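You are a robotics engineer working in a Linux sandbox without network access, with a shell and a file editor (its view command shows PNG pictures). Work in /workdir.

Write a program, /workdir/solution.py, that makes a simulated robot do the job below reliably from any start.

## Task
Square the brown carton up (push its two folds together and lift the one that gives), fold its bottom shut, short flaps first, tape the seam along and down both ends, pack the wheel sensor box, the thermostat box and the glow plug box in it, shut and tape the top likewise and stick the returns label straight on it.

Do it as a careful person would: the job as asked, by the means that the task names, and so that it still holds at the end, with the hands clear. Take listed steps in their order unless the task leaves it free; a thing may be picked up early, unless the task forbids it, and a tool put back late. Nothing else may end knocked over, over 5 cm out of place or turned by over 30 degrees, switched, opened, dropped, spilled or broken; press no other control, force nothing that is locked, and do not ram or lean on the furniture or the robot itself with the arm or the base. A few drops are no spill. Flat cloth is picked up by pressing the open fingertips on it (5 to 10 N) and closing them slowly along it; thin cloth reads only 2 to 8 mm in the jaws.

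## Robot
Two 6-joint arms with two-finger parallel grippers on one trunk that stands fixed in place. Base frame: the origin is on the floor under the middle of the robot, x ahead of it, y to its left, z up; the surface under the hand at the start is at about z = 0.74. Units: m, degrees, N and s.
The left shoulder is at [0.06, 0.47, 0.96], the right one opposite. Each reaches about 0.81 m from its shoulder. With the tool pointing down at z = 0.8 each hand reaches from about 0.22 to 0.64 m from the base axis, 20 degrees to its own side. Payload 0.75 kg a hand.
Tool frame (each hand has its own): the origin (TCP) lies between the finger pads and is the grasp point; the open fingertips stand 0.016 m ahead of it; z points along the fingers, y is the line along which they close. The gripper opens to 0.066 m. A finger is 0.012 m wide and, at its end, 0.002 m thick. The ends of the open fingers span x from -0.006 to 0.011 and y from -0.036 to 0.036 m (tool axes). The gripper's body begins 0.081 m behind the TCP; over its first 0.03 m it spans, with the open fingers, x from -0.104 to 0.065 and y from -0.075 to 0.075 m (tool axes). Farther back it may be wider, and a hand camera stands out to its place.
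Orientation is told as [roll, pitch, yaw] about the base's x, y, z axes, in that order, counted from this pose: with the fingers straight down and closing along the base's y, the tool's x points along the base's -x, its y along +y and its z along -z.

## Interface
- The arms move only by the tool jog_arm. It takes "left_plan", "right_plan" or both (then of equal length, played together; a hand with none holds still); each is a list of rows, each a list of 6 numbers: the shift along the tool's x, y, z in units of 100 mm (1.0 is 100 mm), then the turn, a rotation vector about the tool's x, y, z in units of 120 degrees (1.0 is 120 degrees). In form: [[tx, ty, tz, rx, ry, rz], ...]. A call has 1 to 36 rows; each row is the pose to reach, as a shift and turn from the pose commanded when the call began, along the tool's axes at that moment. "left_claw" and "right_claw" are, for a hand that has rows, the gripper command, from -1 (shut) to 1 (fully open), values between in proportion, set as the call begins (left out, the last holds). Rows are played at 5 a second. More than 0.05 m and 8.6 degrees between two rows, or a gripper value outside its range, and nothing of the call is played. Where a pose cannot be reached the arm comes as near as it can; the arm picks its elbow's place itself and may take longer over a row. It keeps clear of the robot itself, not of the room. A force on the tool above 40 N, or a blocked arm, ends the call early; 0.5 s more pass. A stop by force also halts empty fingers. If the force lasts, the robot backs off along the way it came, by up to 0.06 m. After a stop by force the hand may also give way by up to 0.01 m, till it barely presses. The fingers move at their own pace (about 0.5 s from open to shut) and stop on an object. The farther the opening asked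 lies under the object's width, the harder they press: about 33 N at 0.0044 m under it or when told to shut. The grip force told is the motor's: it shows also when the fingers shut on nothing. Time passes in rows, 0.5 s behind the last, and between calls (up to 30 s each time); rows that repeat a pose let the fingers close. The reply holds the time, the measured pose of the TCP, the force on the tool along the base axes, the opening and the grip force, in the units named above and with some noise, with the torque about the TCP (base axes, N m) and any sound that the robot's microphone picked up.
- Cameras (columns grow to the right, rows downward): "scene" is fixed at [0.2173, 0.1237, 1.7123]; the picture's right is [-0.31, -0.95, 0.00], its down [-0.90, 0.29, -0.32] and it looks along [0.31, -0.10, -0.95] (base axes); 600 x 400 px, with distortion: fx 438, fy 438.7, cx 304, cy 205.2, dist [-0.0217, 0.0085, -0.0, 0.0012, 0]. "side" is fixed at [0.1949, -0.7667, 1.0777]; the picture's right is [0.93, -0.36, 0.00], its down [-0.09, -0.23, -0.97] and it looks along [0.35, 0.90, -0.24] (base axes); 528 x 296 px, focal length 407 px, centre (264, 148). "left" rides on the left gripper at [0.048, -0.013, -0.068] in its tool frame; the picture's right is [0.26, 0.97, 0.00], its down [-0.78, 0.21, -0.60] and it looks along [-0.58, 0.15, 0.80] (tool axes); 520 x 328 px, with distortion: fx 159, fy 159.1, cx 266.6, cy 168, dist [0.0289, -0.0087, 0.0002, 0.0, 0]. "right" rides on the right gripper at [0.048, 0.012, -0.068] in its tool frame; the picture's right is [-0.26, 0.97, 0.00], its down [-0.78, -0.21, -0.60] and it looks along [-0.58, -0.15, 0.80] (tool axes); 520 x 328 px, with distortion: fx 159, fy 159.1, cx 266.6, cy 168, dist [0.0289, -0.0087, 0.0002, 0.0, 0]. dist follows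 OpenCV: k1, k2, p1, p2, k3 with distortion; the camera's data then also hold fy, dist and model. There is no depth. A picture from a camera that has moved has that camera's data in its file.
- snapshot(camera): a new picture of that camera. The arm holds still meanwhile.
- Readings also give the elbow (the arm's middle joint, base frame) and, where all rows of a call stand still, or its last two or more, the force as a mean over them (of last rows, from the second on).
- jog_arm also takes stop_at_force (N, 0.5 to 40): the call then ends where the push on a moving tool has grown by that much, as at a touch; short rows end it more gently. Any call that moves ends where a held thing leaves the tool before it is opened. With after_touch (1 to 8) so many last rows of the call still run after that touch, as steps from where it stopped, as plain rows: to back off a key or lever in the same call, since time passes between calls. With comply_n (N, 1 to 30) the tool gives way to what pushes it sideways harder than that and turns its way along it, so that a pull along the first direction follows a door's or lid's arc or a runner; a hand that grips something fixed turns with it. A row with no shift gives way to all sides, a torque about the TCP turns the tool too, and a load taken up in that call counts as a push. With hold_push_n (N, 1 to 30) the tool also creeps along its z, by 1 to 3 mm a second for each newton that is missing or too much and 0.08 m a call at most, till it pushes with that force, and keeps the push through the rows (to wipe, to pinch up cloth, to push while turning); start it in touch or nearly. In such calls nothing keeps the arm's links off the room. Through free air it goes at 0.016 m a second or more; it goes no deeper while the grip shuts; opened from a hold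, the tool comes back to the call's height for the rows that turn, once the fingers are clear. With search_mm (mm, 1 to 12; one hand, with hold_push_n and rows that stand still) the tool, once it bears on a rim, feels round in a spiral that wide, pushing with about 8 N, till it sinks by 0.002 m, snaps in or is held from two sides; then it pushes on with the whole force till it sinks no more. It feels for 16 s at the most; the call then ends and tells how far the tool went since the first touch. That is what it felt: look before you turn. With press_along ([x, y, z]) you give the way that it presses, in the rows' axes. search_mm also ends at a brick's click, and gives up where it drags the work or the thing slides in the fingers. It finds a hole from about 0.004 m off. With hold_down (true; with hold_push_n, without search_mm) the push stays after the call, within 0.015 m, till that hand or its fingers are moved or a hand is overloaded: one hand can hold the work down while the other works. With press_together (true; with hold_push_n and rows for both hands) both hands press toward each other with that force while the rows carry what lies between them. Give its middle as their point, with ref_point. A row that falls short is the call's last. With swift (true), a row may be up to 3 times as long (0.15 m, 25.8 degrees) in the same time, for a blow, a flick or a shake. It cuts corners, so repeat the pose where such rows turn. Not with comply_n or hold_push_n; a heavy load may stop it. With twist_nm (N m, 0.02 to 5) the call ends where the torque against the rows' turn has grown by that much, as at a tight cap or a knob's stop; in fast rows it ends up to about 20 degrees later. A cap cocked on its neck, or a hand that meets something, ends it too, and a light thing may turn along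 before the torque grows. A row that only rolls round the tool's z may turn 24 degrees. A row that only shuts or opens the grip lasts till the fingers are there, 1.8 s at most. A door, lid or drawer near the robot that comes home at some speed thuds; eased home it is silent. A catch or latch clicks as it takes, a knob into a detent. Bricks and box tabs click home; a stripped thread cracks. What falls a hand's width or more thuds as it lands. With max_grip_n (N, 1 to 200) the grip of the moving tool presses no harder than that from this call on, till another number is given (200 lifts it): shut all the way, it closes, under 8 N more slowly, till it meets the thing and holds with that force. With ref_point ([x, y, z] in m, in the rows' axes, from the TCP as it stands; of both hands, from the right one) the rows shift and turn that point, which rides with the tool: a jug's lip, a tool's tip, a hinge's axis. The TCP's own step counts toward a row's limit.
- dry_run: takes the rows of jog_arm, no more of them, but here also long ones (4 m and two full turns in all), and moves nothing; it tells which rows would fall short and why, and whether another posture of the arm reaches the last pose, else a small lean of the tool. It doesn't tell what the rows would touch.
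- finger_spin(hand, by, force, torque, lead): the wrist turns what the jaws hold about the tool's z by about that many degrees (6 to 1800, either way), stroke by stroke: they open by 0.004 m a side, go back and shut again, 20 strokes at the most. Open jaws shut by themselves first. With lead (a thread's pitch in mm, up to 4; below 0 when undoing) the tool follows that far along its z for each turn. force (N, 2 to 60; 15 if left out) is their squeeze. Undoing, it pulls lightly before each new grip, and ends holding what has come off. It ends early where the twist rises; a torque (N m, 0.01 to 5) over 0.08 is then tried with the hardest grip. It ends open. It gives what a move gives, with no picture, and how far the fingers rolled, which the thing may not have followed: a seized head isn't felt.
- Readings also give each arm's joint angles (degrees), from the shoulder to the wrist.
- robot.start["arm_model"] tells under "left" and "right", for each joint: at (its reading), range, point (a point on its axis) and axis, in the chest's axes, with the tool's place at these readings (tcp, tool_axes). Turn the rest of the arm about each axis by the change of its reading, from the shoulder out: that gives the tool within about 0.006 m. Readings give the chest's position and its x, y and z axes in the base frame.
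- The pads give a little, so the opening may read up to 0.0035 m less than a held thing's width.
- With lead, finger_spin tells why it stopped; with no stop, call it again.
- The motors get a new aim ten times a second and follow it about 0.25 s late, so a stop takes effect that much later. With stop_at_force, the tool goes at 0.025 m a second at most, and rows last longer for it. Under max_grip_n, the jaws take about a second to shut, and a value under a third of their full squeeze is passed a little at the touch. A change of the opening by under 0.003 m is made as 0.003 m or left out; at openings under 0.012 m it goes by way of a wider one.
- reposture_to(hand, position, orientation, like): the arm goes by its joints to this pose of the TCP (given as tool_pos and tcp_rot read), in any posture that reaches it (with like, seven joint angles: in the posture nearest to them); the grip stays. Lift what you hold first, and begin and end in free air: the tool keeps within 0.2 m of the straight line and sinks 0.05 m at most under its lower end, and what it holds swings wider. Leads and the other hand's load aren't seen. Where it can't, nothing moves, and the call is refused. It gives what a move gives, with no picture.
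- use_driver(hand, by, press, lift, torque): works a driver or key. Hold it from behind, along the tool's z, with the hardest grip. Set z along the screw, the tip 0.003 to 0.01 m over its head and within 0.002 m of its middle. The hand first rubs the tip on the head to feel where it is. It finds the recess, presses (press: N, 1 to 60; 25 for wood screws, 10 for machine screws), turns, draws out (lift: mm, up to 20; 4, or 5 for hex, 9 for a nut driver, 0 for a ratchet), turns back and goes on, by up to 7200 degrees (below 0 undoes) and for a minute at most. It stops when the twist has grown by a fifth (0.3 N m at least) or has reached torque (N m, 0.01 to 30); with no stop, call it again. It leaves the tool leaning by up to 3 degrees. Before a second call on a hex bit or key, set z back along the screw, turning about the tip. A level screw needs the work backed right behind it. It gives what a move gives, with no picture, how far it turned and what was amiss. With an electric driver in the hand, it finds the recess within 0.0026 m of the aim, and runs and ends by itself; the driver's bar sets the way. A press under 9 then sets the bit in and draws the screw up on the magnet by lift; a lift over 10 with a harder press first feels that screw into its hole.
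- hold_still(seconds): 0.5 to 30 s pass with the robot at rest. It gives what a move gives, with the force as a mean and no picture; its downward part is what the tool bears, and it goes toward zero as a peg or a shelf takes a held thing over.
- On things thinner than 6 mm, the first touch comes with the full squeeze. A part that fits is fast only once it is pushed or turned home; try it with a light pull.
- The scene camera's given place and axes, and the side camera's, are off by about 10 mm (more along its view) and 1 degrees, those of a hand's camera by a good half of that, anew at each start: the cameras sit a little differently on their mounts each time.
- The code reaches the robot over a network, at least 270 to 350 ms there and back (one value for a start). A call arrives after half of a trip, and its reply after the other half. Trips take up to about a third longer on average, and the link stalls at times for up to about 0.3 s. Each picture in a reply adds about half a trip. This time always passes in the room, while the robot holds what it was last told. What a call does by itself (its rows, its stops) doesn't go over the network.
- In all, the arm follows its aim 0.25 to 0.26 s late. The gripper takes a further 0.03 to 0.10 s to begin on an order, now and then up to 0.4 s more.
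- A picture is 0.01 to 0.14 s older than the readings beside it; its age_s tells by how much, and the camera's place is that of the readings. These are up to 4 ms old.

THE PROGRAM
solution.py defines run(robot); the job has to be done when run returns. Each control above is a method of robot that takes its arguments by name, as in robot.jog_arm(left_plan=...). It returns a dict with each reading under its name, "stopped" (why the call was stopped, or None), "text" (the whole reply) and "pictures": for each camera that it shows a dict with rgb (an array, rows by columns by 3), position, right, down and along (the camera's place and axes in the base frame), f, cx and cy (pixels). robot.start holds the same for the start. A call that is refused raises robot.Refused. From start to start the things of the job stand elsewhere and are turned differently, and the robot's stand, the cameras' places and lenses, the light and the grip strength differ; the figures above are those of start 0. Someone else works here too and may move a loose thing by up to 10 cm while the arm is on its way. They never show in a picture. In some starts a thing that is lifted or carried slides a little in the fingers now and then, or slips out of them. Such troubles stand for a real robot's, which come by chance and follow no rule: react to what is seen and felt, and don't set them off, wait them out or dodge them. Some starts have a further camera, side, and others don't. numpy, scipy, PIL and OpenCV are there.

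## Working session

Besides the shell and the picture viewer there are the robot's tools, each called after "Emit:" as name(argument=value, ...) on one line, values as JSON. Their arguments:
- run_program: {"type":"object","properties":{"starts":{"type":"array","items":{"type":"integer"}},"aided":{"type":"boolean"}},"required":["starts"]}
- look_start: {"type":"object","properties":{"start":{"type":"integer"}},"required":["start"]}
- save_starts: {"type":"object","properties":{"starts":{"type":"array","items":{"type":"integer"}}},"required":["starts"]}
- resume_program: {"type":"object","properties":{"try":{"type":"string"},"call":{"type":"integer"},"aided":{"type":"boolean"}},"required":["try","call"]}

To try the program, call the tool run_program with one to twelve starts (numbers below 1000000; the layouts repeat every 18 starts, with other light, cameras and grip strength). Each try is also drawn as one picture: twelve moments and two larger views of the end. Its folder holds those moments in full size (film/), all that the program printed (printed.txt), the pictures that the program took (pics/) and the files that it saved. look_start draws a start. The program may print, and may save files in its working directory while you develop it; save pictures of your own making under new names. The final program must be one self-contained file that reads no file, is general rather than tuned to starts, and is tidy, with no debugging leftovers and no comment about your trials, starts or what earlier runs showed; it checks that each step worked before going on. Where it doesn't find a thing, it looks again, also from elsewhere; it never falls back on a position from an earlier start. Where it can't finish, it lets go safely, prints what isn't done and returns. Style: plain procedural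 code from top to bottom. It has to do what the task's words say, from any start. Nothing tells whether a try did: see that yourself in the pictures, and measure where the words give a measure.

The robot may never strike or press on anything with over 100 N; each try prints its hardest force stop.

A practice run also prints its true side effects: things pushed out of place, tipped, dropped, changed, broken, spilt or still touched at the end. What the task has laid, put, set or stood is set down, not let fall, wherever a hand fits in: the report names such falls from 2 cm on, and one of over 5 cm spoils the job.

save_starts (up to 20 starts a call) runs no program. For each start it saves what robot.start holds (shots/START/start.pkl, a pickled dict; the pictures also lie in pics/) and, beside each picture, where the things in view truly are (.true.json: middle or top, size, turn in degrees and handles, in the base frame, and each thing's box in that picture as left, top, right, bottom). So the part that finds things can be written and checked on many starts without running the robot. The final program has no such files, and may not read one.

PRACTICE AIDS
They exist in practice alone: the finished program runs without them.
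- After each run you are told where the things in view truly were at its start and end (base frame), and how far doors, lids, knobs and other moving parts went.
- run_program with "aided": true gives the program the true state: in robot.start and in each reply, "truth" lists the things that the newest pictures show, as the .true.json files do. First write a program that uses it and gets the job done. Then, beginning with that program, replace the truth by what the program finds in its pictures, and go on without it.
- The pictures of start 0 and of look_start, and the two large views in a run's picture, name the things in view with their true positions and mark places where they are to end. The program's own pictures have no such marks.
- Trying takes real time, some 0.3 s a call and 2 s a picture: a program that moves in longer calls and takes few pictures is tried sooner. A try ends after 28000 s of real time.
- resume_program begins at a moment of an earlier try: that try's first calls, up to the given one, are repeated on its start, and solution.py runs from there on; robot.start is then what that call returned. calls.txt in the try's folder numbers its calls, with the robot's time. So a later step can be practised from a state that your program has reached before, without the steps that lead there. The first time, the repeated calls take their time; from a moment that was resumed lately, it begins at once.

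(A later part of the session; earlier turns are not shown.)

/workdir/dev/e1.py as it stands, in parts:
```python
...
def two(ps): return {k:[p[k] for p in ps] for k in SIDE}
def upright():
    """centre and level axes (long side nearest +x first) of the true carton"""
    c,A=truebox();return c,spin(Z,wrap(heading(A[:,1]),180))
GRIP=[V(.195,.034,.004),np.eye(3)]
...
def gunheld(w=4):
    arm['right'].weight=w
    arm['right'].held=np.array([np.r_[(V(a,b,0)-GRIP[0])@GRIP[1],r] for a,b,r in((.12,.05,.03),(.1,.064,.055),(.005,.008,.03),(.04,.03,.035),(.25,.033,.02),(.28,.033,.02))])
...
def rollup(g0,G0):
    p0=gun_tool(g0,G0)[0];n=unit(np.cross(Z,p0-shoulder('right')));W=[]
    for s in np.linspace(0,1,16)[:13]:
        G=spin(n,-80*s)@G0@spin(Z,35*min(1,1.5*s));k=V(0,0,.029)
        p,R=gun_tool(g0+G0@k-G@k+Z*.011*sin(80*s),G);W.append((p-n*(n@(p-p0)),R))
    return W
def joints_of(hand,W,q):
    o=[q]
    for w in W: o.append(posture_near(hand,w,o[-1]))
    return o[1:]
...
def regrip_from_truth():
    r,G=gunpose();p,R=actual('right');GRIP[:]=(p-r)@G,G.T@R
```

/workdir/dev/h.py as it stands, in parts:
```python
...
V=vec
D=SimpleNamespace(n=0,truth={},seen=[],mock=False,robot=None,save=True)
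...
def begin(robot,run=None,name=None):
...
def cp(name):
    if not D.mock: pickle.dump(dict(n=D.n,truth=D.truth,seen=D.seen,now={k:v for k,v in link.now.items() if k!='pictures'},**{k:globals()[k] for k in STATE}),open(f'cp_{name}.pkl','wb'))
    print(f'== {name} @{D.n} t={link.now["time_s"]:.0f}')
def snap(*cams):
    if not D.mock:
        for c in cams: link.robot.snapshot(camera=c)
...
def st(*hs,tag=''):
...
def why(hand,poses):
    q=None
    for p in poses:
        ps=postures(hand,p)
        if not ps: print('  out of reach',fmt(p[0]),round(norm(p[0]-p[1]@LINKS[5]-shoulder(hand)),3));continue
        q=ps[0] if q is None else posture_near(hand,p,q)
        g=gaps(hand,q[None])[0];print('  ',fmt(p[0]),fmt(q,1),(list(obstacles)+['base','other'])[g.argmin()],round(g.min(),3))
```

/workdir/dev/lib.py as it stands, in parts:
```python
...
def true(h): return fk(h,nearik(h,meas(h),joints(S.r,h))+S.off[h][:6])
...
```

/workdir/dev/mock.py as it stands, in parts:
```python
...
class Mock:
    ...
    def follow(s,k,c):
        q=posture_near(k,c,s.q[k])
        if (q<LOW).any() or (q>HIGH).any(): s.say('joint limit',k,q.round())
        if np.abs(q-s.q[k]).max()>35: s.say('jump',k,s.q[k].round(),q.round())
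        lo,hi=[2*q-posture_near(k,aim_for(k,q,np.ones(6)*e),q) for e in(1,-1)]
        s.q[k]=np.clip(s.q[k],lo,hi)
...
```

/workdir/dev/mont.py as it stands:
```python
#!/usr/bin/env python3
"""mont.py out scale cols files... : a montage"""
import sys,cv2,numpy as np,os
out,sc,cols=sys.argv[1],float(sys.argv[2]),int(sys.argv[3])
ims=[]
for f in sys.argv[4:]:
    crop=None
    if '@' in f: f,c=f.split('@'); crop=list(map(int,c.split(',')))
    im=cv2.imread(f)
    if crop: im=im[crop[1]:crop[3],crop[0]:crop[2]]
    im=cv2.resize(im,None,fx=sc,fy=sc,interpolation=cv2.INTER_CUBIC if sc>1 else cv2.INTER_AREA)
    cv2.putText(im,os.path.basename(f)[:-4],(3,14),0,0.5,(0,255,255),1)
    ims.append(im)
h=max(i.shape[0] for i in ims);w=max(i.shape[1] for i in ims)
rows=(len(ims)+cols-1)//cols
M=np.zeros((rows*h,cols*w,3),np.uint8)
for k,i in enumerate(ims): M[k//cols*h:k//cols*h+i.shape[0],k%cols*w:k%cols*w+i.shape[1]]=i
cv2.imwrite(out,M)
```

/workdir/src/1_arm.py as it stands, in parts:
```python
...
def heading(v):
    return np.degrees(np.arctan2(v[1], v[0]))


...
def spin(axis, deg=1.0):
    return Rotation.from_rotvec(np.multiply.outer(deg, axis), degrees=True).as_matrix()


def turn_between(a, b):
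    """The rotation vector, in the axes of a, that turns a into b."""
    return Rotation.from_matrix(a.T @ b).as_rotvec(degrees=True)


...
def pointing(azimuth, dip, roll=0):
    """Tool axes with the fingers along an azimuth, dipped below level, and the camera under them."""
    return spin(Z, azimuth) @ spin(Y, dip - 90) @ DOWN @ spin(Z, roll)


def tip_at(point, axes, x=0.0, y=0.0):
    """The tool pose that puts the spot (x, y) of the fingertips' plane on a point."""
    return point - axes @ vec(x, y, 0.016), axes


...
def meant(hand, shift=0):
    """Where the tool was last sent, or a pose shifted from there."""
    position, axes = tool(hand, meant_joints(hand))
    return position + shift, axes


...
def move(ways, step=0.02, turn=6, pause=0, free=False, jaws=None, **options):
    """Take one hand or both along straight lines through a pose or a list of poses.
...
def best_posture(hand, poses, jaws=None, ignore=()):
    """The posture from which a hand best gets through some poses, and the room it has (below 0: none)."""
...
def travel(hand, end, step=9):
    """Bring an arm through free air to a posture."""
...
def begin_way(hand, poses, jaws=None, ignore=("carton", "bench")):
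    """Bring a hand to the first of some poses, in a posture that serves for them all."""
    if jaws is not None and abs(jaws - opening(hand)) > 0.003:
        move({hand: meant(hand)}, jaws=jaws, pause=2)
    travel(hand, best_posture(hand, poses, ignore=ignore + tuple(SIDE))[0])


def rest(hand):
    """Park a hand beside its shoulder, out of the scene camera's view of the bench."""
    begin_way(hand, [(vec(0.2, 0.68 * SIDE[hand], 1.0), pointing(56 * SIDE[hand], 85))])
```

```bash
cd /workdir && cat dev/h.py dev/mock.py dev/e1.py solution.py
```

```text
"""dev harness: executes src/*.py in this namespace, adds truth helpers"""
import glob,pickle,os,sys,copy,traceback
for _f in sorted(glob.glob('/workdir/src/*.py')): exec(compile(open(_f).read(),_f,'exec'))
np.set_printoptions(precision=4,suppress=True,linewidth=200)
V=vec
D=SimpleNamespace(n=0,truth={},seen=[],mock=False,robot=None,save=True)
STATE=['arm','obstacles']+[k for k in('world','views') if k in globals()]
def note(r):
    for t in r.get('truth',[]): D.truth[t['name']]=t
    if 'truth' in r: D.seen=[t['name'] for t in r['truth']]
class Proxy:
    def __getattr__(s,name):
        if name in('start','Refused'): return getattr(D.robot,name)
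        def f(**k):
            r=getattr(D.robot,name)(**k);D.n+=1;note(r)
            if name=='snapshot':
                if not D.mock and D.save:
                    c=k['camera'];p=r['pictures'][c];cv2.imwrite(f's{D.n:03d}_{c}.png',p['rgb'][:,:,::-1])
                    pickle.dump(dict(pic={k:v for k,v in p.items() if k!='rgb'},truth=r.get('truth'),now={k:v for k,v in link.now.items() if k not in('pictures','truth')},**{k:globals()[k] for k in STATE if k!='views'}),open(f's{D.n:03d}_{c}.pkl','wb'))
            else:
                extra=[l[:160] for l in r['text'].split('\n') if not l.startswith(('time_s','left_','right_','chest','left joints','right joints','stops so far'))]
                if extra: print(f'[{D.n}]',extra)
            return r
        return f
def begin(robot,run=None,name=None):
    D.robot=robot;D.mock=robot.mock is True;link.robot=Proxy()
    if run:
        st=pickle.load(open(f'/workdir/runs/{run}/cp_{name}.pkl','rb'));D.n=st['n'];link.now.update(st['now']);D.truth=st['truth'];D.seen=st['seen']
        for k in STATE:
            if k in st:
                g=globals()[k]
                if isinstance(g,list): g[:]=st[k]
                else: (g if isinstance(g,dict) else vars(g)).update(st[k] if isinstance(g,dict) else vars(st[k]))
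        if D.mock: robot.at(arm,link.now)
    else:
        link.now.update(robot.start);note(robot.start)
        for h in SIDE: settle(h)
def cp(name):
    if not D.mock: pickle.dump(dict(n=D.n,truth=D.truth,seen=D.seen,now={k:v for k,v in link.now.items() if k!='pictures'},**{k:globals()[k] for k in STATE}),open(f'cp_{name}.pkl','wb'))
    print(f'== {name} @{D.n} t={link.now["time_s"]:.0f}')
def snap(*cams):
    if not D.mock:
        for c in cams: link.robot.snapshot(camera=c)
def wait(s): call('hold_still',seconds=s)
FIX0={'left':V(.37,1.28,-1.36,-1.95,1.68,3.71,-6.55,.06,6.69,.11,.11,-.06),'right':V(.12,.75,-1.03,-1.25,1.79,-2.59,-.27,4.41,-5.96,.31,-.06,-.09)}
def fmt(v,k=1000): return '('+','.join(f'{x*k:.0f}' for x in v)+')'
def st(*hs,tag=''):
    if D.mock: return
    o=f'[{D.n}]{tag}'
    for h in hs: o+=f" {h[0]}:e={fmt(actual(h)[0]-meant(h)[0])} F={fmt(link.now[h+'_contact_force'],1)} o={opening(h)*1000:.1f}"
    T=D.truth
    if 'brown carton' in T:
        t=T['brown carton']
        def a(n): return f"{T[n]['now']+.01:.0f}" if n in D.seen else '?'
        w=[T[n]['now'] if 'back' not in n else 180-T[n]['now'] for n in D.seen if n.endswith('wall')]
        o+=f" C={fmt(t['centre'])}{'' if 'brown carton' in D.seen else '?'} y{t['yaw']:.0f} t{t['tilt']} w={round(w[0]) if w else '?'} "+' '.join(e[0]+':'+'/'.join(a(f'brown carton {s} {e} flap') for s in('left','right','front','back')) for e in('bottom','top'))
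    print(o)
def truebox():
    """true carton frame: centre, columns (to top, to left wall, front->back)"""
    T=D.truth
    w=[n for n in D.seen if n.endswith(' wall')][0];u=-unit(V(*T[w]['axis']))
    n=[n for n in D.seen if 'flap' in n and('front' in n or 'back' in n)][0]
    d=unit(V(*T[n]['axis']))*(1 if ('front' in n)==('bottom' in n) else -1)
    a=T[w]['now'] if 'back' not in w else 180-T[w]['now']
    e=unit(np.cross(u,d));d=np.cross(e,u);return V(*T['brown carton']['centre'])+e*(.0018+.085*sin(a))-d*.085*cos(a),np.c_[u,d,e]
def why(hand,poses):
    q=None
    for p in poses:
        ps=postures(hand,p)
        if not ps: print('  out of reach',fmt(p[0]),round(norm(p[0]-p[1]@LINKS[5]-shoulder(hand)),3));continue
        q=ps[0] if q is None else posture_near(hand,p,q)
        g=gaps(hand,q[None])[0];print('  ',fmt(p[0]),fmt(q,1),(list(obstacles)+['base','other'])[g.argmin()],round(g.min(),3))
"""kinematic stand-in for the robot: finds refused rows, reach and joint-limit trouble"""
import sys,runpy; sys.path.insert(0,'/workdir/dev')
import h
from h import *
class Mock:
    mock=True
    class Refused(Exception): pass
    def __init__(s):
        s.cmd={k:(V(.35,.3*SIDE[k],1),pointing(0,90)) for k in SIDE};s.q={k:postures(k,s.cmd[k])[0] for k in SIDE};s.o={k:.066 for k in SIDE};s.t=0;s.start=s.reply();s.said=set()
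        for k in SIDE: s.cmd[k]=aim_for(k,s.q[k],np.zeros(6))
    def at(s,arm,now):
        s.cmd={k:arm[k].aim for k in SIDE};s.q={k:arm[k].q for k in SIDE};s.o={k:now[k+'_opening'] for k in SIDE}
    def reply(s):
        r=dict(time_s=s.t,stopped=None,text='time_s')
        for k in SIDE:
            p,R=tool(k,s.q[k]);r.update({k+'_tool_pos':p,k+'_tcp_rot':Rotation.from_matrix(R@DOWN).as_euler('xyz',degrees=True),k+'_contact_force':V(0,0,0),k+'_moment':V(0,0,0),k+'_opening':s.o[k],k+'_joint angles':np.insert(s.q[k],2,0)})
        return r
    def say(s,*a):
        line=[f.lineno for f in traceback.extract_stack() if f.filename.endswith('solution.py')]
        if (D.n,a[:2]) not in s.said: s.said.add((D.n,a[:2]));print('MOCK',line,*a)
    def follow(s,k,c):
        q=posture_near(k,c,s.q[k])
        if (q<LOW).any() or (q>HIGH).any(): s.say('joint limit',k,q.round())
        if np.abs(q-s.q[k]).max()>35: s.say('jump',k,s.q[k].round(),q.round())
        lo,hi=[2*q-posture_near(k,aim_for(k,q,np.ones(6)*e),q) for e in(1,-1)]
        s.q[k]=np.clip(s.q[k],lo,hi)
    def check(s,ks):
        keep={k:arm[k].q for k in SIDE}
        for k in SIDE: arm[k].q=s.q[k]
        for k in ks:
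            for n,g in zip(list(obstacles)+['base','other arm'],gaps(k,meant_joints(k)[None],s.o[k])[0]):
                if g<{'carton':-1,'bench':-.016}.get(n,0): s.say(n,k,round(g,3))
        for k in SIDE: arm[k].q=keep[k]
    def jog_arm(s,**a):
        ks=[k for k in SIDE if k+'_plan' in a];c0=dict(s.cmd)
        for i in range(len(a[ks[0]+'_plan'])):
            for k in ks:
                if k+'_claw' in a: s.o[k]=(a[k+'_claw']+1)*.033
                p0,R0=c0[k];r=a[k+'_plan'][i]
                c=(p0+R0@V(*r[:3])/10,R0@spin(V(*r[3:])*120))
                if norm(c[0]-s.cmd[k][0])>.05 or norm(turn_between(c[1],s.cmd[k][1]))>8.6: raise s.Refused('long row')
                s.cmd[k]=c;s.follow(k,c)
            s.t+=.2;s.check(ks)
        s.t+=.85
        return s.reply()
    def reposture_to(s,hand,position,orientation,like):
        s.cmd[hand]=(V(*position),Rotation.from_euler('xyz',orientation,degrees=True).as_matrix()@DOWN);s.q[hand]=np.delete(like,2);s.follow(hand,s.cmd[hand]);s.t+=3;return s.reply()
    def hold_still(s,seconds): s.t+=seconds;return s.reply()
runpy.run_path(sys.argv[1] if len(sys.argv)>1 else '/workdir/solution.py')['run'](Mock())
from h import *
def scene0():
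    for k in SIDE: arm[k].fix=FIX0[k]
    obstacles['feeder']=(V(.42,-.33,.778),np.eye(3),V(.072,.06,.038))
    obstacles['gun']=(V(.626,-.404,.769),spin(Z,-98),V(.154,.063,.029))
    obstacles['leaflet']=(V(.85,-.04,.872),spin(Y,-54),V(.165,.21,.005))
    obstacles['boxes']=(V(.5,.32,.76),np.eye(3),V(.18,.1,.02))
    obstacles['carton']=(V(.48,-.02,.747),np.eye(3),V(.136,.205,.007))
def square0():
    RL=pointing(-25,39,-90);u=-np.sign(RL[2,1])*.002
    w=[tip_at(V(.48,y,z),pointing(0,90),0,.002) for y,z in((-.228,.84),(-.232,.744),(-.2,.744),(-.21,.744),(-.21,.85))]
    begin_way('right',w,0);move({'right':w},step=.01)
    snap('scene');o=V(.001,.024,0)
    L=lambda x,z:tip_at(V(x,.03,z)+o,RL,0,u)
    begin_way('left',[L(.33,.78),L(.33,.74)],0)
    move({'left':L(.33,.75)},step=.01,free=True)
    move({'left':L(.33,.733)},step=.005)
    p,R=actual('left');zl=(p+R@V(0,u,.016))[2]
    move({'left':L(.327,zl+.009)},free=True)
    move({'left':L(.334,zl+.0065)},free=True)
    move({'left':[L(.348,zl+.0065),L(.354,zl),L(.351,zl-.012)]},step=.003);st('left')
    H=V(.411,-.034,.7437)
    def arc(a,into):
        t=np.interp(a,(0,20,60,90,130),(3,15,50,55,55))
        d=spin(X,-a)@V(np.interp(a,(60,90),(0,.035)),-.167,-.004)+spin(X,-max(a,90-t))@V(0,np.interp(a,(2,15),(.003,.015)),into)
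        return tip_at(H+d,pointing(90,90-t),-.006)
    def way(a,b): return [arc(t,np.interp(t,(2,30),(.01,.003))) for t in np.linspace(a,b,int(abs(a-b)/4)+2)]
    p,R=arc(2,-.006);begin_way('right',[(p+Z*.06,R)]+way(2,133)[::4]);move({'right':(p,R)},step=.01,free=True)
    move({'right':way(2,133)},step=.015);st('right');wait(20)
    move({'right':way(133,70)},free=True);st()
    move({'left':[meant('left',V(0,0,.025)),meant('left',V(-.04,0,.06))]},free=True)
    snap('scene')
def two(ps): return {k:[p[k] for p in ps] for k in SIDE}
def upright():
    """centre and level axes (long side nearest +x first) of the true carton"""
    c,A=truebox();return c,spin(Z,wrap(heading(A[:,1]),180))
GRIP=[V(.195,.034,.004),np.eye(3)]
def gun_tool(p,G): return p+G@GRIP[0],G@GRIP[1]
def gun_axes(d,pitch):
    a=d*cos(pitch)+Z*sin(pitch);b=Z*cos(pitch)-d*sin(pitch);return np.c_[a,b,np.cross(a,b)]
def gst():
    if not D.mock:
        p,R=actual('right');G=R@GRIP[1].T;r=p-G@GRIP[0];t=D.truth.get('red tape gun')
        if 'red tape gun' in D.seen: print('   roller',fmt(r),'gun centre',fmt((V(*t['centre'])-r)@G),'handle',fmt((V(*t['handles'][0])-r)@G),t['tilt'],link.now['right_moment'])

def truegun():
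    t=D.truth['red tape gun'];a=-V(cos(t['yaw']),sin(t['yaw']),0);G=np.c_[a,np.cross(-Z,a),-Z];return V(*t['handles'][0])-G@V(.234,.034,0),G
def gunheld(w=4):
    arm['right'].weight=w
    arm['right'].held=np.array([np.r_[(V(a,b,0)-GRIP[0])@GRIP[1],r] for a,b,r in((.12,.05,.03),(.1,.064,.055),(.005,.008,.03),(.04,.03,.035),(.25,.033,.02),(.28,.033,.02))])
def yaw0(turn,to):
    c,A=truebox()
    obstacles['carton']=(c,A,V(.137,.125,.09))
    rest('right')
    def yw(s,up=0):
        T=spin(Z,turn*s);cc=c+(V(*to,c[2])-c)*s
        return cc+T@V(.087,.07,.124+up),T@pointing(-90,55)
    W=[yw(0,.05),yw(0)]+[yw(t,.002) for t in np.linspace(0,1,6)]
    begin_way('left',W,.03);move({'left':W[1]},step=.01);move({'left':W[1]},jaws=0,pause=5)
    move({'left':W[2:]},step=.012);st('left')
    move({'left':yw(1)},jaws=.03,pause=3);move({'left':yw(1,.05)},free=True);snap('scene');st()
    c,T=(V(*to,.876),spin(Z,turn-90)) if D.mock else upright()
    obstacles['carton']=(c,T,V(.125,.09,.137));return c,T
def long0(c,T):
    def lg(a,off=0):
        o={}
        for k,s in SIDE.items():
            d=T[:,1]*s;R=T@(pointing(-20,50) if s>0 else pointing(90,45));f=Z*cos(a)-d*sin(a);n=d*cos(a)+Z*sin(a)
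            o[k]=tip_at(c+T@V(-.06 if s>0 else -.05,0,.0505)+d*.087+f*(.075 if s>0 else np.interp(a,(45,90),(.07,.05)))+n*(.008+off),R)
        return o
    for k in SIDE: begin_way(k,two([lg(0,.02),lg(45),lg(90)])[k],0)
    move(two([lg(t) for t in np.arange(0,91,5)]));st(*SIDE)
    hold=lambda z:tip_at(c+T@V(-.07,.008,.0525+z),T@pointing(0,50),.006)
    move({'left':hold(.004)},step=.005,turn=3)
    move({'left':hold(.004)},jaws=.06,pause=4);st(*SIDE)
    move({'left':hold(-.012)},step=.004);st(*SIDE)
    move({'right':meant('right',T@V(0,-.06,.06))},free=True);st('left')
    obstacles['carton']=(c-Z*.04,T,V(.125,.09,.095))
def rollup(g0,G0):
    p0=gun_tool(g0,G0)[0];n=unit(np.cross(Z,p0-shoulder('right')));W=[]
    for s in np.linspace(0,1,16)[:13]:
        G=spin(n,-80*s)@G0@spin(Z,35*min(1,1.5*s));k=V(0,0,.029)
        p,R=gun_tool(g0+G0@k-G@k+Z*.011*sin(80*s),G);W.append((p-n*(n@(p-p0)),R))
    return W
def joints_of(hand,W,q):
    o=[q]
    for w in W: o.append(posture_near(hand,w,o[-1]))
    return o[1:]
def takegun0():
    a=V(cos(82),sin(82),0);G0=np.c_[a,np.cross(-Z,a),-Z];g0=V(.556,-.536,.769)
    W=[gun_tool(g0+Z*.05,G0),gun_tool(g0,G0)]
    begin_way('right',W,.045,('gun',));del obstacles['gun'];move({'right':W[1]},step=.008)
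    move({'right':W[1]},jaws=0,pause=6,max_grip_n=200)
    gunheld(3)
    Q=joints_of('right',rollup(g0,G0),meant_joints('right'))

    follow({'right':Q});gst();gunheld(5);print(link.now['right_joint angles'],Q[-1])
    move({'right':meant('right',Z*.1)},free=True);st('right');gst()
GRIP[:]=V(.182,.036,.007),spin(Z,180)
def gunpose():
    """true roller centre and axes of the held gun"""
    t=D.truth['red tape gun'];G=actual('right')[1]@GRIP[1].T;m=V(*t['centre']);u=unit(V(*t['handles'][0])-m);n=G@unit(V(.0925,-.017,0))
    G=spin(np.degrees(np.cross(n,u)))@G;return m-G@V(.1415,.051,0),G
def regrip_from_truth():
    r,G=gunpose();p,R=actual('right');GRIP[:]=(p-r)@G,G.T@R
import sys; sys.path.insert(0,'/workdir/dev')
from e1 import *
def run(robot):
    begin(robot,'032_start0','ready')
    c,T=V(.4305,-.0675,.929),spin(Z,-52.2);d=-T[:,0]
    r=.012;L=.1235
    def at(s,z,n,p,F,off=0):
        N=Z*cos(n)+d*sin(n);q=c+Z*z+d*s+N*(r+off);g,R=gun_tool(q,gun_axes(d,p))
        return g-N*F*V(.0014,.0014,.001),spin(np.cross(q-g,N*F),-5)@R
    def go(*w,step=.006,cams=()):
        move({'right':[at(*x) for x in w]},step=step,turn=3);snap(*cams)
        if not D.mock:
            p,G=gunpose();p=p-c;print(D.n,'aim',fmt(w[-1][:2]),w[-1][2:5],'true',fmt([p@d,p[2],p@T[:,1]]),round(np.degrees(np.arctan2(G[2,0],G[:,0]@d))),'o',opening('right'),'e',fmt((actual('right')[0]-meant('right')[0])@np.c_[d,Z]),'M',round(V(*link.now['right_moment'])@T[:,1],2))
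    go((-L,-.06,-90,95,0,.015))
    if not D.mock: regrip_from_truth()
    go((-L,-.06,-90,95,0,.005));cp('wall')
    go((-L,-.06,-90,95,5),(-L,-.004,-90,95,5))
    go((-L+.008,0,-45,90,5),(-L+.012,0,0,85,15))
    go((-.03,0,0,80,15),cams=('side',))
    hold=lambda z:tip_at(c+T@V(-.06,.07,z),T@pointing(-62,48),.006)
    move({'left':meant('left',Z*.03)},free=True);move({'left':hold(.02)},jaws=0);move({'left':hold(-.012)},step=.005)
    go((-.03,0,0,80,0,.005),(.0,0,0,80,0,.005),cams=('side',));go((0,0,0,80,15))
    go((L,0,0,78,15))
    cp('edge')
    go((L,0,45,75,0),(L,0,80,60,0,.004),(L,-.015,90,30,0,.004),cams=('side',));go((L,-.015,90,30,6));go((L,-.06,90,30,6),cams=('scene',))
    cp('down')
    for p in(40,45,50,55,60): go((L,-.06,90,p,3))
    go((L,-.06,90,50,0,.04),(L,.05,90,50,0,.04),(-L-.1,.05,90,80,0,0),cams=('side',),step=.02)
    move({'left':meant('left',Z*.03)},free=True);begin_way('left',[(c+d*.14+Z*.02,T@pointing(0,30))],.066);snap('left','scene');st()
    cp('taped')
```

```bash
cd /workdir
python dev/mont.py v/a.png 1.6 2 start0/pics/000_scene.png start0/pics/000_side.png; ls runs/036_start0 runs/036_start0/film; cat start0/pics/000_scene.json | head -c 600; python - <<'E'
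import json,glob
f=glob.glob('/workdir/shots/0/pics/*scene*.true.json')[0]
d=json.load(open(f))
for t in (d if isinstance(d,list) else d.get('things',d)): print(t)
E
```

```text
runs/036_start0:
calls.txt
cp_down.pkl
cp_edge.pkl
cp_taped.pkl
cp_wall.pkl
film
film.png
pics
printed.txt
s097_side.pkl
s097_side.png
s102_side.pkl
s102_side.png
s106_side.pkl
s106_side.png
s109_scene.pkl
s109_scene.png
s116_side.pkl
s116_side.png
s121_left.pkl
s121_left.png
s122_scene.pkl
s122_scene.png
solution.py

runs/036_start0/film:
00_301s.png
01_317s.png
02_317s.png
03_336s.png
04_336s.png
05_348s.png
06_348s.png
07_367s.png
08_367s.png
09_378s.png
10_378s.png
11_379s.png
{"position": [0.2173, 0.1237, 1.7123], "right": [-0.3069, -0.9517, 0.0], "down": [-0.9002, 0.2903, -0.3247], "along": [0.309, -0.0996, -0.9458], "f": 438.0, "cx": 304.0, "cy": 205.2, "fy": 438.7, "dist": [-0.0217, 0.0085, -0.0, 0.0012, 0], "model": "radial", "age_s": 0.089}{'name': 'brown carton', 'centre': [0.48, 0.065, 0.742], 'size': [0.24, 0.101, 0.004], 'yaw': -90.0, 'tilt': 0, 'foot_top_z': [0.74, 0.743]}
{'name': 'wheel sensor box', 'centre': [0.374, 0.247, 0.758], 'size': [0.095, 0.052, 0.036], 'yaw': -176.0, 'tilt': 0, 'foot_top_z': [0.74, 0.776], 'box': [204, 272, 243, 324]}
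{'name': 'brown carton inside', 'top': [0.435, 0.065, 0.828], 'size': [0.228, 0.158], 'yaw': -90.0}
{'name': 'thermostat box', 'centre': [0.511, 0.342, 0.76], 'size': [0.075, 0.055, 0.04], 'yaw': -53.0, 'tilt': 0, 'foot_top_z': [0.74, 0.78], 'box': [148, 229, 188, 273]}
{'name': 'glow plug box', 'centre': [0.623, 0.282, 0.754], 'size': [0.11, 0.046, 0.028], 'yaw': 59.0, 'tilt': 0, 'foot_top_z': [0.74, 0.768], 'box': [156, 183, 209, 214]}
{'name': 'returns label', 'centre': [0.405, -0.33, 0.815], 'size': [0.076, 0.114, 0.0], 'yaw': -90.0, 'tilt': 0, 'foot_top_z': [0.814, 0.816], 'box': [448, 172, 501, 217]}
{'name': 'brown carton back bottom flap', 'centre': [0.386, -0.105, 0.752], 'handles': [[0.351, -0.144, 0.752]], 'moves': 'turns', 'axis': [0.0, -1.0, 0.0], 'pivot': [0.429, -0.105, 0.752], 'now': 0.0, 'shut_open': [90.0, 0.0], 'box': [320, 230, 419, 279]}
{'name': 'brown carton right bottom flap', 'centre': [0.39, -0.14, 0.745], 'handles': [[0.355, -0.113, 0.744]], 'moves': 'turns', 'axis': [0.0, 1.0, -0.03], 'pivot': [0.433, -0.14, 0.745], 'now': -0.0, 'shut_open': [90.0, 0.0]}
{'name': 'brown carton front bottom flap', 'centre': [0.386, 0.065, 0.742], 'handles': [[0.351, 0.104, 0.742]], 'moves': 'turns', 'axis': [0.0, 1.0, 0.0], 'pivot': [0.429, 0.065, 0.742], 'now': 0.0, 'shut_open': [90.0, 0.0], 'box': [257, 243, 359, 304]}
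{'name': 'brown carton back wall', 'centre': [0.48, -0.105, 0.752], 'moves': 'turns', 'axis': [-1.0, 0.0, 0.0], 'pivot': [0.48, -0.225, 0.75], 'now': 178.0, 'shut_open': [90.0, 0.0], 'box': [305, 172, 406, 243]}
{'name': 'brown carton left bottom flap', 'centre': [0.39, 0.1, 0.749], 'handles': [[0.355, 0.073, 0.75]], 'moves': 'turns', 'axis': [0.0, -1.0, 0.03], 'pivot': [0.433, 0.1, 0.749], 'now': 0.0, 'shut_open': [90.0, 0.0], 'box': [247, 241, 329, 302]}
{'name': 'brown carton left wall', 'centre': [0.48, 0.1, 0.749], 'moves': 'turns', 'axis': [-1.0, 0.0, 0.0], 'pivot': [0.48, 0.015, 0.75], 'now': 2.0, 'shut_open': [90.0, 0.0], 'box': [234, 204, 318, 265]}
{'name': 'brown carton back top flap', 'centre': [0.574, -0.105, 0.752], 'handles': [[0.609, -0.105, 0.752]], 'moves': 'turns', 'axis': [0.0, 1.0, 0.0], 'pivot': [0.531, -0.105, 0.752], 'now': 0.0, 'shut_open': [90.0, 0.0], 'box': [296, 142, 401, 201]}
{'name': 'brown carton right top flap', 'centre': [0.57, -0.14, 0.745], 'handles': [[0.605, -0.14, 0.745]], 'moves': 'turns', 'axis': [0.0, -1.0, 0.03], 'pivot': [0.527, -0.14, 0.745], 'now': -0.0, 'shut_open': [90.0, 0.0]}
{'name': 'brown carton front top flap', 'centre': [0.574, 0.065, 0.742], 'handles': [[0.609, 0.065, 0.742]], 'moves': 'turns', 'axis': [0.0, -1.0, 0.0], 'pivot': [0.531, 0.065, 0.742], 'now': 0.0, 'shut_open': [90.0, 0.0], 'box': [226, 170, 306, 204]}
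{'name': 'brown carton left top flap', 'centre': [0.57, 0.1, 0.749], 'handles': [[0.605, 0.1, 0.749]], 'moves': 'turns', 'axis': [0.0, 1.0, -0.03], 'pivot': [0.527, 0.1, 0.749], 'now': 0.0, 'shut_open': [90.0, 0.0], 'box': [227, 171, 304, 225]}
```

View /workdir/v/a.png

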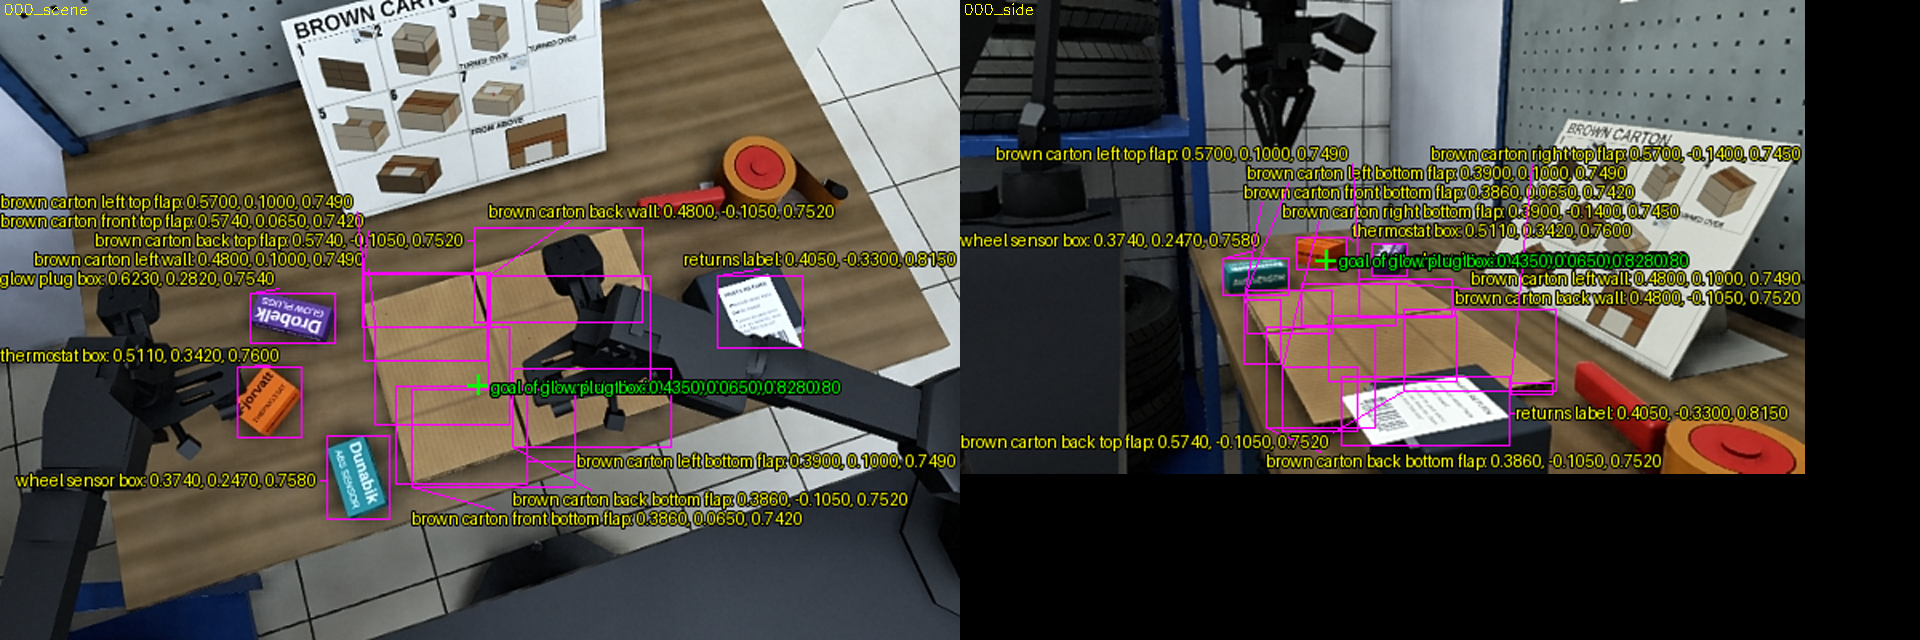

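```bash
cd /workdir && python - <<'E'
import json,glob
for s in range(18):
    T={}
    for f in glob.glob(f'/workdir/shots/{s}/pics/*.true.json'):
        d=json.load(open(f))
        for t in (d if isinstance(d,list) else d.get('things',d)): T[t['name']]=t
    def g(n):
        t=T.get(n)
        return '%4.0f,%4.0f,%4.0f'%(t['centre'][0]*1000,t['centre'][1]*1000,t['yaw']) if t else ' '*14
    print('%2d'%s,' | '.join(g(n) for n in('brown carton','wheel sensor box','thermostat box','glow plug box','returns label','red tape gun')),len(glob.glob(f'/workdir/shots/{s}/pics/*.png')))
print([n for n in T if 'carton' not in n])
E
cat dev/e_roll.py dev/e_short.py
```

```text
 0  480,  65, -90 |  374, 247,-176 |  511, 342, -53 |  623, 282,  59 |  405,-330, -90 |                4
 1                |  369, 326,-115 |  508, 246, 143 |  580, 343,-174 |  405,-330, -90 |                4
 2                |  355, 306, 128 |  467, 246,  22 |  650, 334,  60 |  405,-330, -90 |                4
 3  342, 123, -70 |  540, 288, -61 |  281, 350,-110 |  497, 391, 172 |  278,-364, -80 |                4
 4                |  359, 312, -43 |  645, 322,-175 |  538, 305, 118 |  405,-330, -90 |                4
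 5  480,  65, -90 |  377, 348, -92 |  494, 237,-141 |  607, 357,-140 |  405,-330, -90 |                4
 6  431,  33, -82 |  364, 289,  73 |  494, 259, -63 |  680, 249,  13 |  430,-346, -77 |                4
 7  455,  62, -83 |  353, 289, 137 |  455, 260, -87 |  413, 416,  74 |  310,-367, -94 |                4
 8                |  354, 370, -91 |  605, 369, 118 |  477, 395, 152 |  416,-338,-116 |                4
 9  480,  65, -90 |  595, 383,  -8 |  481, 369,-150 |  596, 251, -46 |  405,-330, -90 |                4
10  480,  65, -90 |  423, 237,-172 |  470, 325,-157 |  597, 332, -98 |  405,-330, -90 |                4
11  383,  58, -67 |  275, 307, -81 |  401, 259, -73 |  406, 430, 145 |  309,-347, -80 |                4
12  480,  65, -90 |  428, 380,-163 |  455, 254,  81 |  575, 259, -76 |  405,-330, -90 |                4
13  480,  65, -90 |  371, 366,-170 |  494, 252,-161 |  635, 346, -85 |  405,-330, -90 |                4
14  471,  49, -95 |  401, 359, -11 |  420, 247, 171 |  532, 361,-124 |  415,-321, -92 |                4
15                |  404, 362, 173 |  462, 237,  87 |  627, 277, -83 |  405,-330, -90 |                4
16                |  377, 229,   0 |  437, 324,-152 |  590, 281,-174 |  405,-330, -90 |                4
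17  480,  65, -90 |  370, 302,  10 |  470, 275, -96 |  594, 353, 111 |  405,-330, -90 |                4
['wheel sensor box', 'thermostat box', 'glow plug box', 'returns label']
import sys; sys.path.insert(0,'/workdir/dev')
from e1 import *
def pin(c,A,deep=.012,dip=20):
    return {k:(c+A@V(-.1315+deep,s*.121,0),A@pointing(0,dip)) for k,s in SIDE.items()}
def two(ps): return {k:[p[k] for p in ps] for k in SIDE}
def run(robot):
    begin(robot,'025_start0','square')
    c,A=truebox();print(c,A)
    for n in D.seen:
        if 'carton' in n: print(n,(V(*D.truth[n].get('centre',[0,0,0]))-c)@A,D.truth[n].get('size'))
    obstacles['carton']=(c,A,V(.137,.125,.09))
    def at(t,up=.01): return V(np.interp(t,(15,90),(c[0],.405)),np.interp(t,(0,60),(c[1],0)),.74+.0875*cos(t)+.1355*sin(t)+up),spin(Y,t)
    W=[pin(c,A,-.03),pin(c,A)]+[pin(*at(t)) for t in range(0,91,15)]
    for k in SIDE: begin_way(k,two(W)[k],.04)
    move(two(W[:2]),step=.01);st(*SIDE)
    move(two(W[1:2]),jaws=0,pause=6,max_grip_n=15);st(*SIDE)
    snap('side')
    move(two(W[2:]),step=.015);st(*SIDE);snap('side')
    move(two([pin(*at(90,-.001))]),step=.005);st(*SIDE)
    move(two([pin(*at(90,-.001))]),jaws=.03,pause=3);st(*SIDE)
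    move(two([pin(*at(90,0),-.03,-20)]),step=.01,free=True);snap('side','scene');st()
    cp('up')
    c,A=at(90,0) if D.mock else truebox()
    obstacles['carton']=(c,A,V(.137,.125,.09))
    def fl(a,off=0):
        o={}
        for k,s in SIDE.items():
            d=A[:,1]*s;R=pointing(heading(-d),np.interp(a,(0,135),(45,60)));f=Z*cos(a)-d*sin(a);n=d*cos(a)+Z*sin(a)
            o[k]=tip_at(c+Z*.0465+d*.1215+f*.06+n*(.005+off),R)
        return o
    for k in SIDE: begin_way(k,two([fl(0,.025),fl(60),fl(135)])[k],0)
    last=0
    for a in(30,60,90,105,120,135):
        move(two([fl(t) for t in np.arange(last,a+1,5)]));st('left',tag=a)
        last=max(0,a-70)
        move(two([fl(t) for t in np.arange(a,last-1,-10)]));st()
    snap('side')
import sys; sys.path.insert(0,'/workdir/dev')
from e1 import *
def run(robot):
    begin(robot,'026_start0','up')
    c,A=truebox()
    obstacles['carton']=(c,A,V(.137,.125,.09))
    def fl(a,off=0):
        o={}
        for k,s in SIDE.items():
            d=A[:,1]*s;R=pointing(heading(-d),np.interp(a,(0,90,150),(45,55,75)));f=Z*cos(a)-d*sin(a);n=d*cos(a)+Z*sin(a)
            o[k]=tip_at(c+Z*.0465+d*.1215+f*np.interp(a,(90,135),(.06,.04))+n*(.002+off),R,np.interp(a,(30,60),(-.006,.006)))
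        return o
    for k in SIDE: begin_way(k,two([fl(0,.025),fl(60),fl(165)])[k],0)
    last=0
    for a in(140,150,160,170):
        move(two([fl(t) for t in np.arange(last,a+1,5)]));wait(12);st(*SIDE,tag=a)
        if a==150: snap('side')
        last=70
        move(two([fl(t) for t in np.arange(a,last-1,-10)]));st()
    move({k:meant(k,V(0,s*.05,.1)) for k,s in SIDE.items()},free=True)
    cp('short')
```

```bash
cd /workdir && cat > solution.py <<'E'
import sys; sys.path.insert(0,'/workdir/dev')
from e1 import *
def squeeze(c,A,dip,into,h=-.022):
    # A columns: across, seam (toward left), up
    return {k:tip_at(c+A@V(0,s*(.1235-into),h),A@pointing(-90*s,dip,180),np.interp(dip,(-5,5),(.008,-.005))) for k,s in SIDE.items()}
def run(robot):
    begin(robot,'036_start0','taped')
    rest('left');snap('scene')
    if not D.mock: regrip_from_truth()
    print(GRIP[0],turn_between(spin(Z,180),GRIP[1]))
    a=V(cos(82),sin(82),0);G0=np.c_[a,np.cross(-Z,a),-Z];g0=V(.556,-.536,.769)
    W=rollup(g0,G0);q0=best_posture('right',W[:1],ignore=('bench',))[0]
    Q=joints_of('right',W+[(W[-1][0]+Z*z,W[-1][1]) for z in(.01,.02,.04,.06,.08,.1)],q0)
    travel('right',Q[-1]);follow({'right':Q[-2:-8:-1]});gunheld(3);st('right');follow({'right':Q[-8::-1]});st('right')
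    arm['right'].weight=0;arm['right'].held=np.zeros((0,4))
    move({'right':W[0]},jaws=.045,pause=3);move({'right':meant('right',Z*.06)},free=True)
    obstacles['gun']=(V(.626,-.404,.769),spin(Z,-98),V(.154,.063,.029))
    snap('scene');st();print(D.truth['red tape gun'])
    cp('gundown')
    c,T=upright();A=T@spin(Z,90);h0=heading(A[:,0]);print(c,h0)
    obstacles['carton']=(c-Z*.04,T,V(.125,.09,.095))
    to=V(.42,0.02,.0)
    W=[squeeze(c,A,50,-.025),squeeze(c,A,50,.008),squeeze(c+Z*.015,A,50,.008),squeeze((c+to)/2*V(1,1,0)+Z*.9,spin(Z,h0/2),45,.008),squeeze(to+Z*.92,np.eye(3),20,.008)]
    W+=[squeeze(to+Z*.92,spin(Y,SG*t),np.interp(t,(0,30,150,180),(20,0,0,-20)),.008) for t in range(10,181,10)]
    W+=[squeeze(to+Z*.7935,spin(Y,180),-35,.008),squeeze(to+Z*.7935,spin(Y,180),-35,-.025)]
    for k in SIDE:
        if D.mock: why(k,two(W)[k][:5]+two(W)[k][5::3])
        begin_way(k,two(W)[k],.06)
    move(two(W[:2]),step=.005);st(*SIDE)
    move(two(W[2:5]),step=.012);snap('side');st(*SIDE)
    move(two(W[5:14]));snap('side');st(*SIDE)
    move(two(W[14:-1]),step=.012);snap('side');st(*SIDE)
    move(two(W[-1:]),step=.008,free=True);snap('scene');st(*SIDE)
    cp('flipped')
SG=int(os.environ.get('SG',1))
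E
python dev/mock.py 2>&1 | tail -32; SG=-1 python dev/mock.py 2>&1 | tail -32
```

```text
[0.182 0.036 0.007] [0. 0. 0.]
MOCK [14] bench right -0.016
{'name': 'red tape gun', 'centre': [0.572, -0.252, 1.127], 'size': [0.307, 0.125, 0.058], 'yaw': -65.0, 'tilt': 88, 'foot_top_z': [0.967, 1.287], 'handles': [[0.556, -0.23, 1.218]]}
== gundown @128 t=18
[ 0.4336 -0.0658  0.876 ] 38.480198248343
   (337,55,869) (58,18,114,-29,8,-146) carton 0.019
   (358,30,869) (57,23,106,-19,11,-157) carton -0.014
   (358,30,884) (57,21,106,-16,14,-160) carton -0.014
   (386,93,893) (41,17,114,-111,-22,-90) carton 0.006
   (420,149,908) (20,26,112,-89,-62,-136) carton 0.054
   (418,150,907) (19,30,112,-85,-69,-131) boxes 0.043
   (405,151,902) (19,36,116,-73,-81,-113) boxes 0.028
   (398,151,912) (19,34,118,-73,-81,-83) carton 0.051
   (397,151,924) (19,32,119,-73,-80,-52) carton 0.059
   (402,151,935) (19,30,118,-74,-80,-19) carton 0.057
   (409,150,950) (20,24,118,-76,-72,17) carton 0.057
   (420,144,831) (24,32,110,-97,-49,48) boxes 0.032
Traceback (most recent call last):
  File "/workdir/dev/mock.py", line 49, in <module>
    runpy.run_path(sys.argv[1] if len(sys.argv)>1 else '/workdir/solution.py')['run'](Mock())
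    ~~~~~~~~~~~~~~~~~~~~~~~~~~~~~~~~~~~~~~~~~~~~~~~~~~~~~~~~~~~~~~~~~~~~~~~~~~~~~~~~~^^^^^^^^
  File "/workdir/solution.py", line 28, in run
    begin_way(k,two(W)[k],.06)
    ~~~~~~~~~^^^^^^^^^^^^^^^^^
  File "/workdir/src/1_arm.py", line 347, in begin_way
    travel(hand, best_posture(hand, poses, ignore=ignore + tuple(SIDE))[0])
    ~~~~~~^^^^^^^^^^^^^^^^^^^^^^^^^^^^^^^^^^^^^^^^^^^^^^^^^^^^^^^^^^^^^^^^^
  File "/workdir/src/1_arm.py", line 334, in travel
    raise Trouble(f"a pose is out of the {hand} hand's reach")
h.Trouble: a pose is out of the left hand's reach
[0.182 0.036 0.007] [0. 0. 0.]
MOCK [14] bench right -0.016
{'name': 'red tape gun', 'centre': [0.572, -0.252, 1.127], 'size': [0.307, 0.125, 0.058], 'yaw': -65.0, 'tilt': 88, 'foot_top_z': [0.967, 1.287], 'handles': [[0.556, -0.23, 1.218]]}
== gundown @128 t=18
[ 0.4336 -0.0658  0.876 ] 38.480198248343
   (337,55,869) (58,18,114,-29,8,-146) carton 0.019
   (358,30,869) (57,23,106,-19,11,-157) carton -0.014
   (358,30,884) (57,21,106,-16,14,-160) carton -0.014
   (386,93,893) (41,17,114,-111,-22,-90) carton 0.006
   (420,149,908) (20,26,112,-89,-62,-136) carton 0.054
   (422,150,907) (20,29,114,-80,-67,-153) boxes 0.043
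   (435,151,902) (18,39,109,-75,-81,-189) boxes 0.028
   (442,151,912) (17,38,108,-76,-80,-217) carton 0.049
   (443,151,924) (17,36,108,-76,-80,-245) carton 0.053
   (438,151,935) (17,34,109,-76,-80,-275) carton 0.058
   (431,150,950) (18,29,109,-83,-75,-298) carton 0.06
   (420,144,831) (24,32,110,-97,-49,-312) boxes 0.032
Traceback (most recent call last):
  File "/workdir/dev/mock.py", line 49, in <module>
    runpy.run_path(sys.argv[1] if len(sys.argv)>1 else '/workdir/solution.py')['run'](Mock())
    ~~~~~~~~~~~~~~~~~~~~~~~~~~~~~~~~~~~~~~~~~~~~~~~~~~~~~~~~~~~~~~~~~~~~~~~~~~~~~~~~~^^^^^^^^
  File "/workdir/solution.py", line 28, in run
    begin_way(k,two(W)[k],.06)
    ~~~~~~~~~^^^^^^^^^^^^^^^^^
  File "/workdir/src/1_arm.py", line 347, in begin_way
    travel(hand, best_posture(hand, poses, ignore=ignore + tuple(SIDE))[0])
    ~~~~~~^^^^^^^^^^^^^^^^^^^^^^^^^^^^^^^^^^^^^^^^^^^^^^^^^^^^^^^^^^^^^^^^^
  File "/workdir/src/1_arm.py", line 334, in travel
    raise Trouble(f"a pose is out of the {hand} hand's reach")
h.Trouble: a pose is out of the left hand's reach
```

```bash
cd /workdir && python - <<'E'
s=open('solution.py').read()
s=s.replace("A@pointing(-90*s,dip,180)","A@pointing(-90*s,min(dip,20) if s>0 else dip,180)").replace("if D.mock: why(k,","if D.mock and k=='right': why(k,")
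open('solution.py','w').write(s)
E
python dev/mock.py 2>&1 | tail -22
```

```text
[0.182 0.036 0.007] [0. 0. 0.]
MOCK [14] bench right -0.016
{'name': 'red tape gun', 'centre': [0.572, -0.252, 1.127], 'size': [0.307, 0.125, 0.058], 'yaw': -65.0, 'tilt': 88, 'foot_top_z': [0.967, 1.287], 'handles': [[0.556, -0.23, 1.218]]}
== gundown @128 t=18
[ 0.4336 -0.0658  0.876 ] 38.480198248343
Traceback (most recent call last):
  File "/workdir/dev/mock.py", line 49, in <module>
    runpy.run_path(sys.argv[1] if len(sys.argv)>1 else '/workdir/solution.py')['run'](Mock())
    ~~~~~~~~~~~~~~~~~~~~~~~~~~~~~~~~~~~~~~~~~~~~~~~~~~~~~~~~~~~~~~~~~~~~~~~~~~~~~~~~~^^^^^^^^
  File "/workdir/solution.py", line 28, in run
    begin_way(k,two(W)[k],.06)
    ~~~~~~~~~^^^^^^^^^^^^^^^^^
  File "/workdir/src/1_arm.py", line 347, in begin_way
    travel(hand, best_posture(hand, poses, ignore=ignore + tuple(SIDE))[0])
    ~~~~~~^^^^^^^^^^^^^^^^^^^^^^^^^^^^^^^^^^^^^^^^^^^^^^^^^^^^^^^^^^^^^^^^^
  File "/workdir/src/1_arm.py", line 334, in travel
    raise Trouble(f"a pose is out of the {hand} hand's reach")
h.Trouble: a pose is out of the left hand's reach
```

```bash
cd /workdir && sed -i "s/if D.mock and k=='right': why(k,two(W)\[k\]\[:5\]+two(W)\[k\]\[5::3\])/if D.mock: [why(j,two(W)[j][:5]+two(W)[j][5::6]) for j in SIDE if k=='left']/" solution.py && python dev/mock.py 2>&1 | sed -n 6,24p
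```

```text
   (333,61,864) (59,25,130,-170,46,-4) carton 0.022
   (353,35,864) (58,28,123,-170,42,-5) carton -0.011
   (353,35,879) (58,26,123,-170,39,-6) carton -0.011
   (384,99,888) (36,23,126,-227,46,24) carton 0.01
   (420,149,908) (20,26,112,-269,62,44) carton 0.054
   (418,150,907) (19,30,112,-265,69,49) boxes 0.043
   (398,151,912) (19,34,118,-253,81,97) carton 0.051
   (402,151,935) (19,30,118,-254,80,161) carton 0.057
   (420,144,831) (24,32,110,-277,49,228) boxes 0.032
   (530,-187,869) (18,57,43,37,95,68) carton 0.019
   (509,-161,869) (21,54,50,38,91,69) carton -0.014
   (509,-161,884) (21,53,49,38,92,70) carton -0.014
   (467,-139,893) (23,36,80,49,69,74) carton -0.05
   (420,-109,908) (26,28,109,94,58,46) carton -0.031
   (418,-110,907) (24,32,108,99,66,51) carton -0.036
   (398,-111,912) (25,35,114,112,78,98) carton -0.047
   (402,-111,935) (25,32,114,111,76,162) carton -0.042
   (420,-104,831) (29,34,105,85,46,232) carton -0.085
Traceback (most recent call last):
```

```bash
cd /workdir && python - <<'E'
s=open('solution.py').read()
i=s.index("    return {k:tip_at");j=s.index("def run")
s=s[:i]+"""    return {k:touch(c+A@V(0,s*(.1235-into),h),A@pointing(-90*s,min(dip,20) if s>0 else dip,90-90*s),-s*A[:,1]) for k,s in SIDE.items()}
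"""+s[j:]
s=s.replace("get('SG',1)","get('SG',-1)").replace(",-35,",",-40,").replace("if D.mock: [why","if 0: [why")
open('solution.py','w').write(s)
open('dev/e1.py','a').write("""def touch(p,R,push,y=0): return tip_at(p,R,np.interp(R[:,0]@push,(-.1,.1),(-.006,.008)),y)
""")
E
python dev/mock.py 2>&1 | tail
```

```text
[0.182 0.036 0.007] [0. 0. 0.]
MOCK [14] bench right -0.016
{'name': 'red tape gun', 'centre': [0.572, -0.252, 1.127], 'size': [0.307, 0.125, 0.058], 'yaw': -65.0, 'tilt': 88, 'foot_top_z': [0.967, 1.287], 'handles': [[0.556, -0.23, 1.218]]}
== gundown @128 t=18
[ 0.4336 -0.0658  0.876 ] 38.480198248343
== flipped @138 t=52
```

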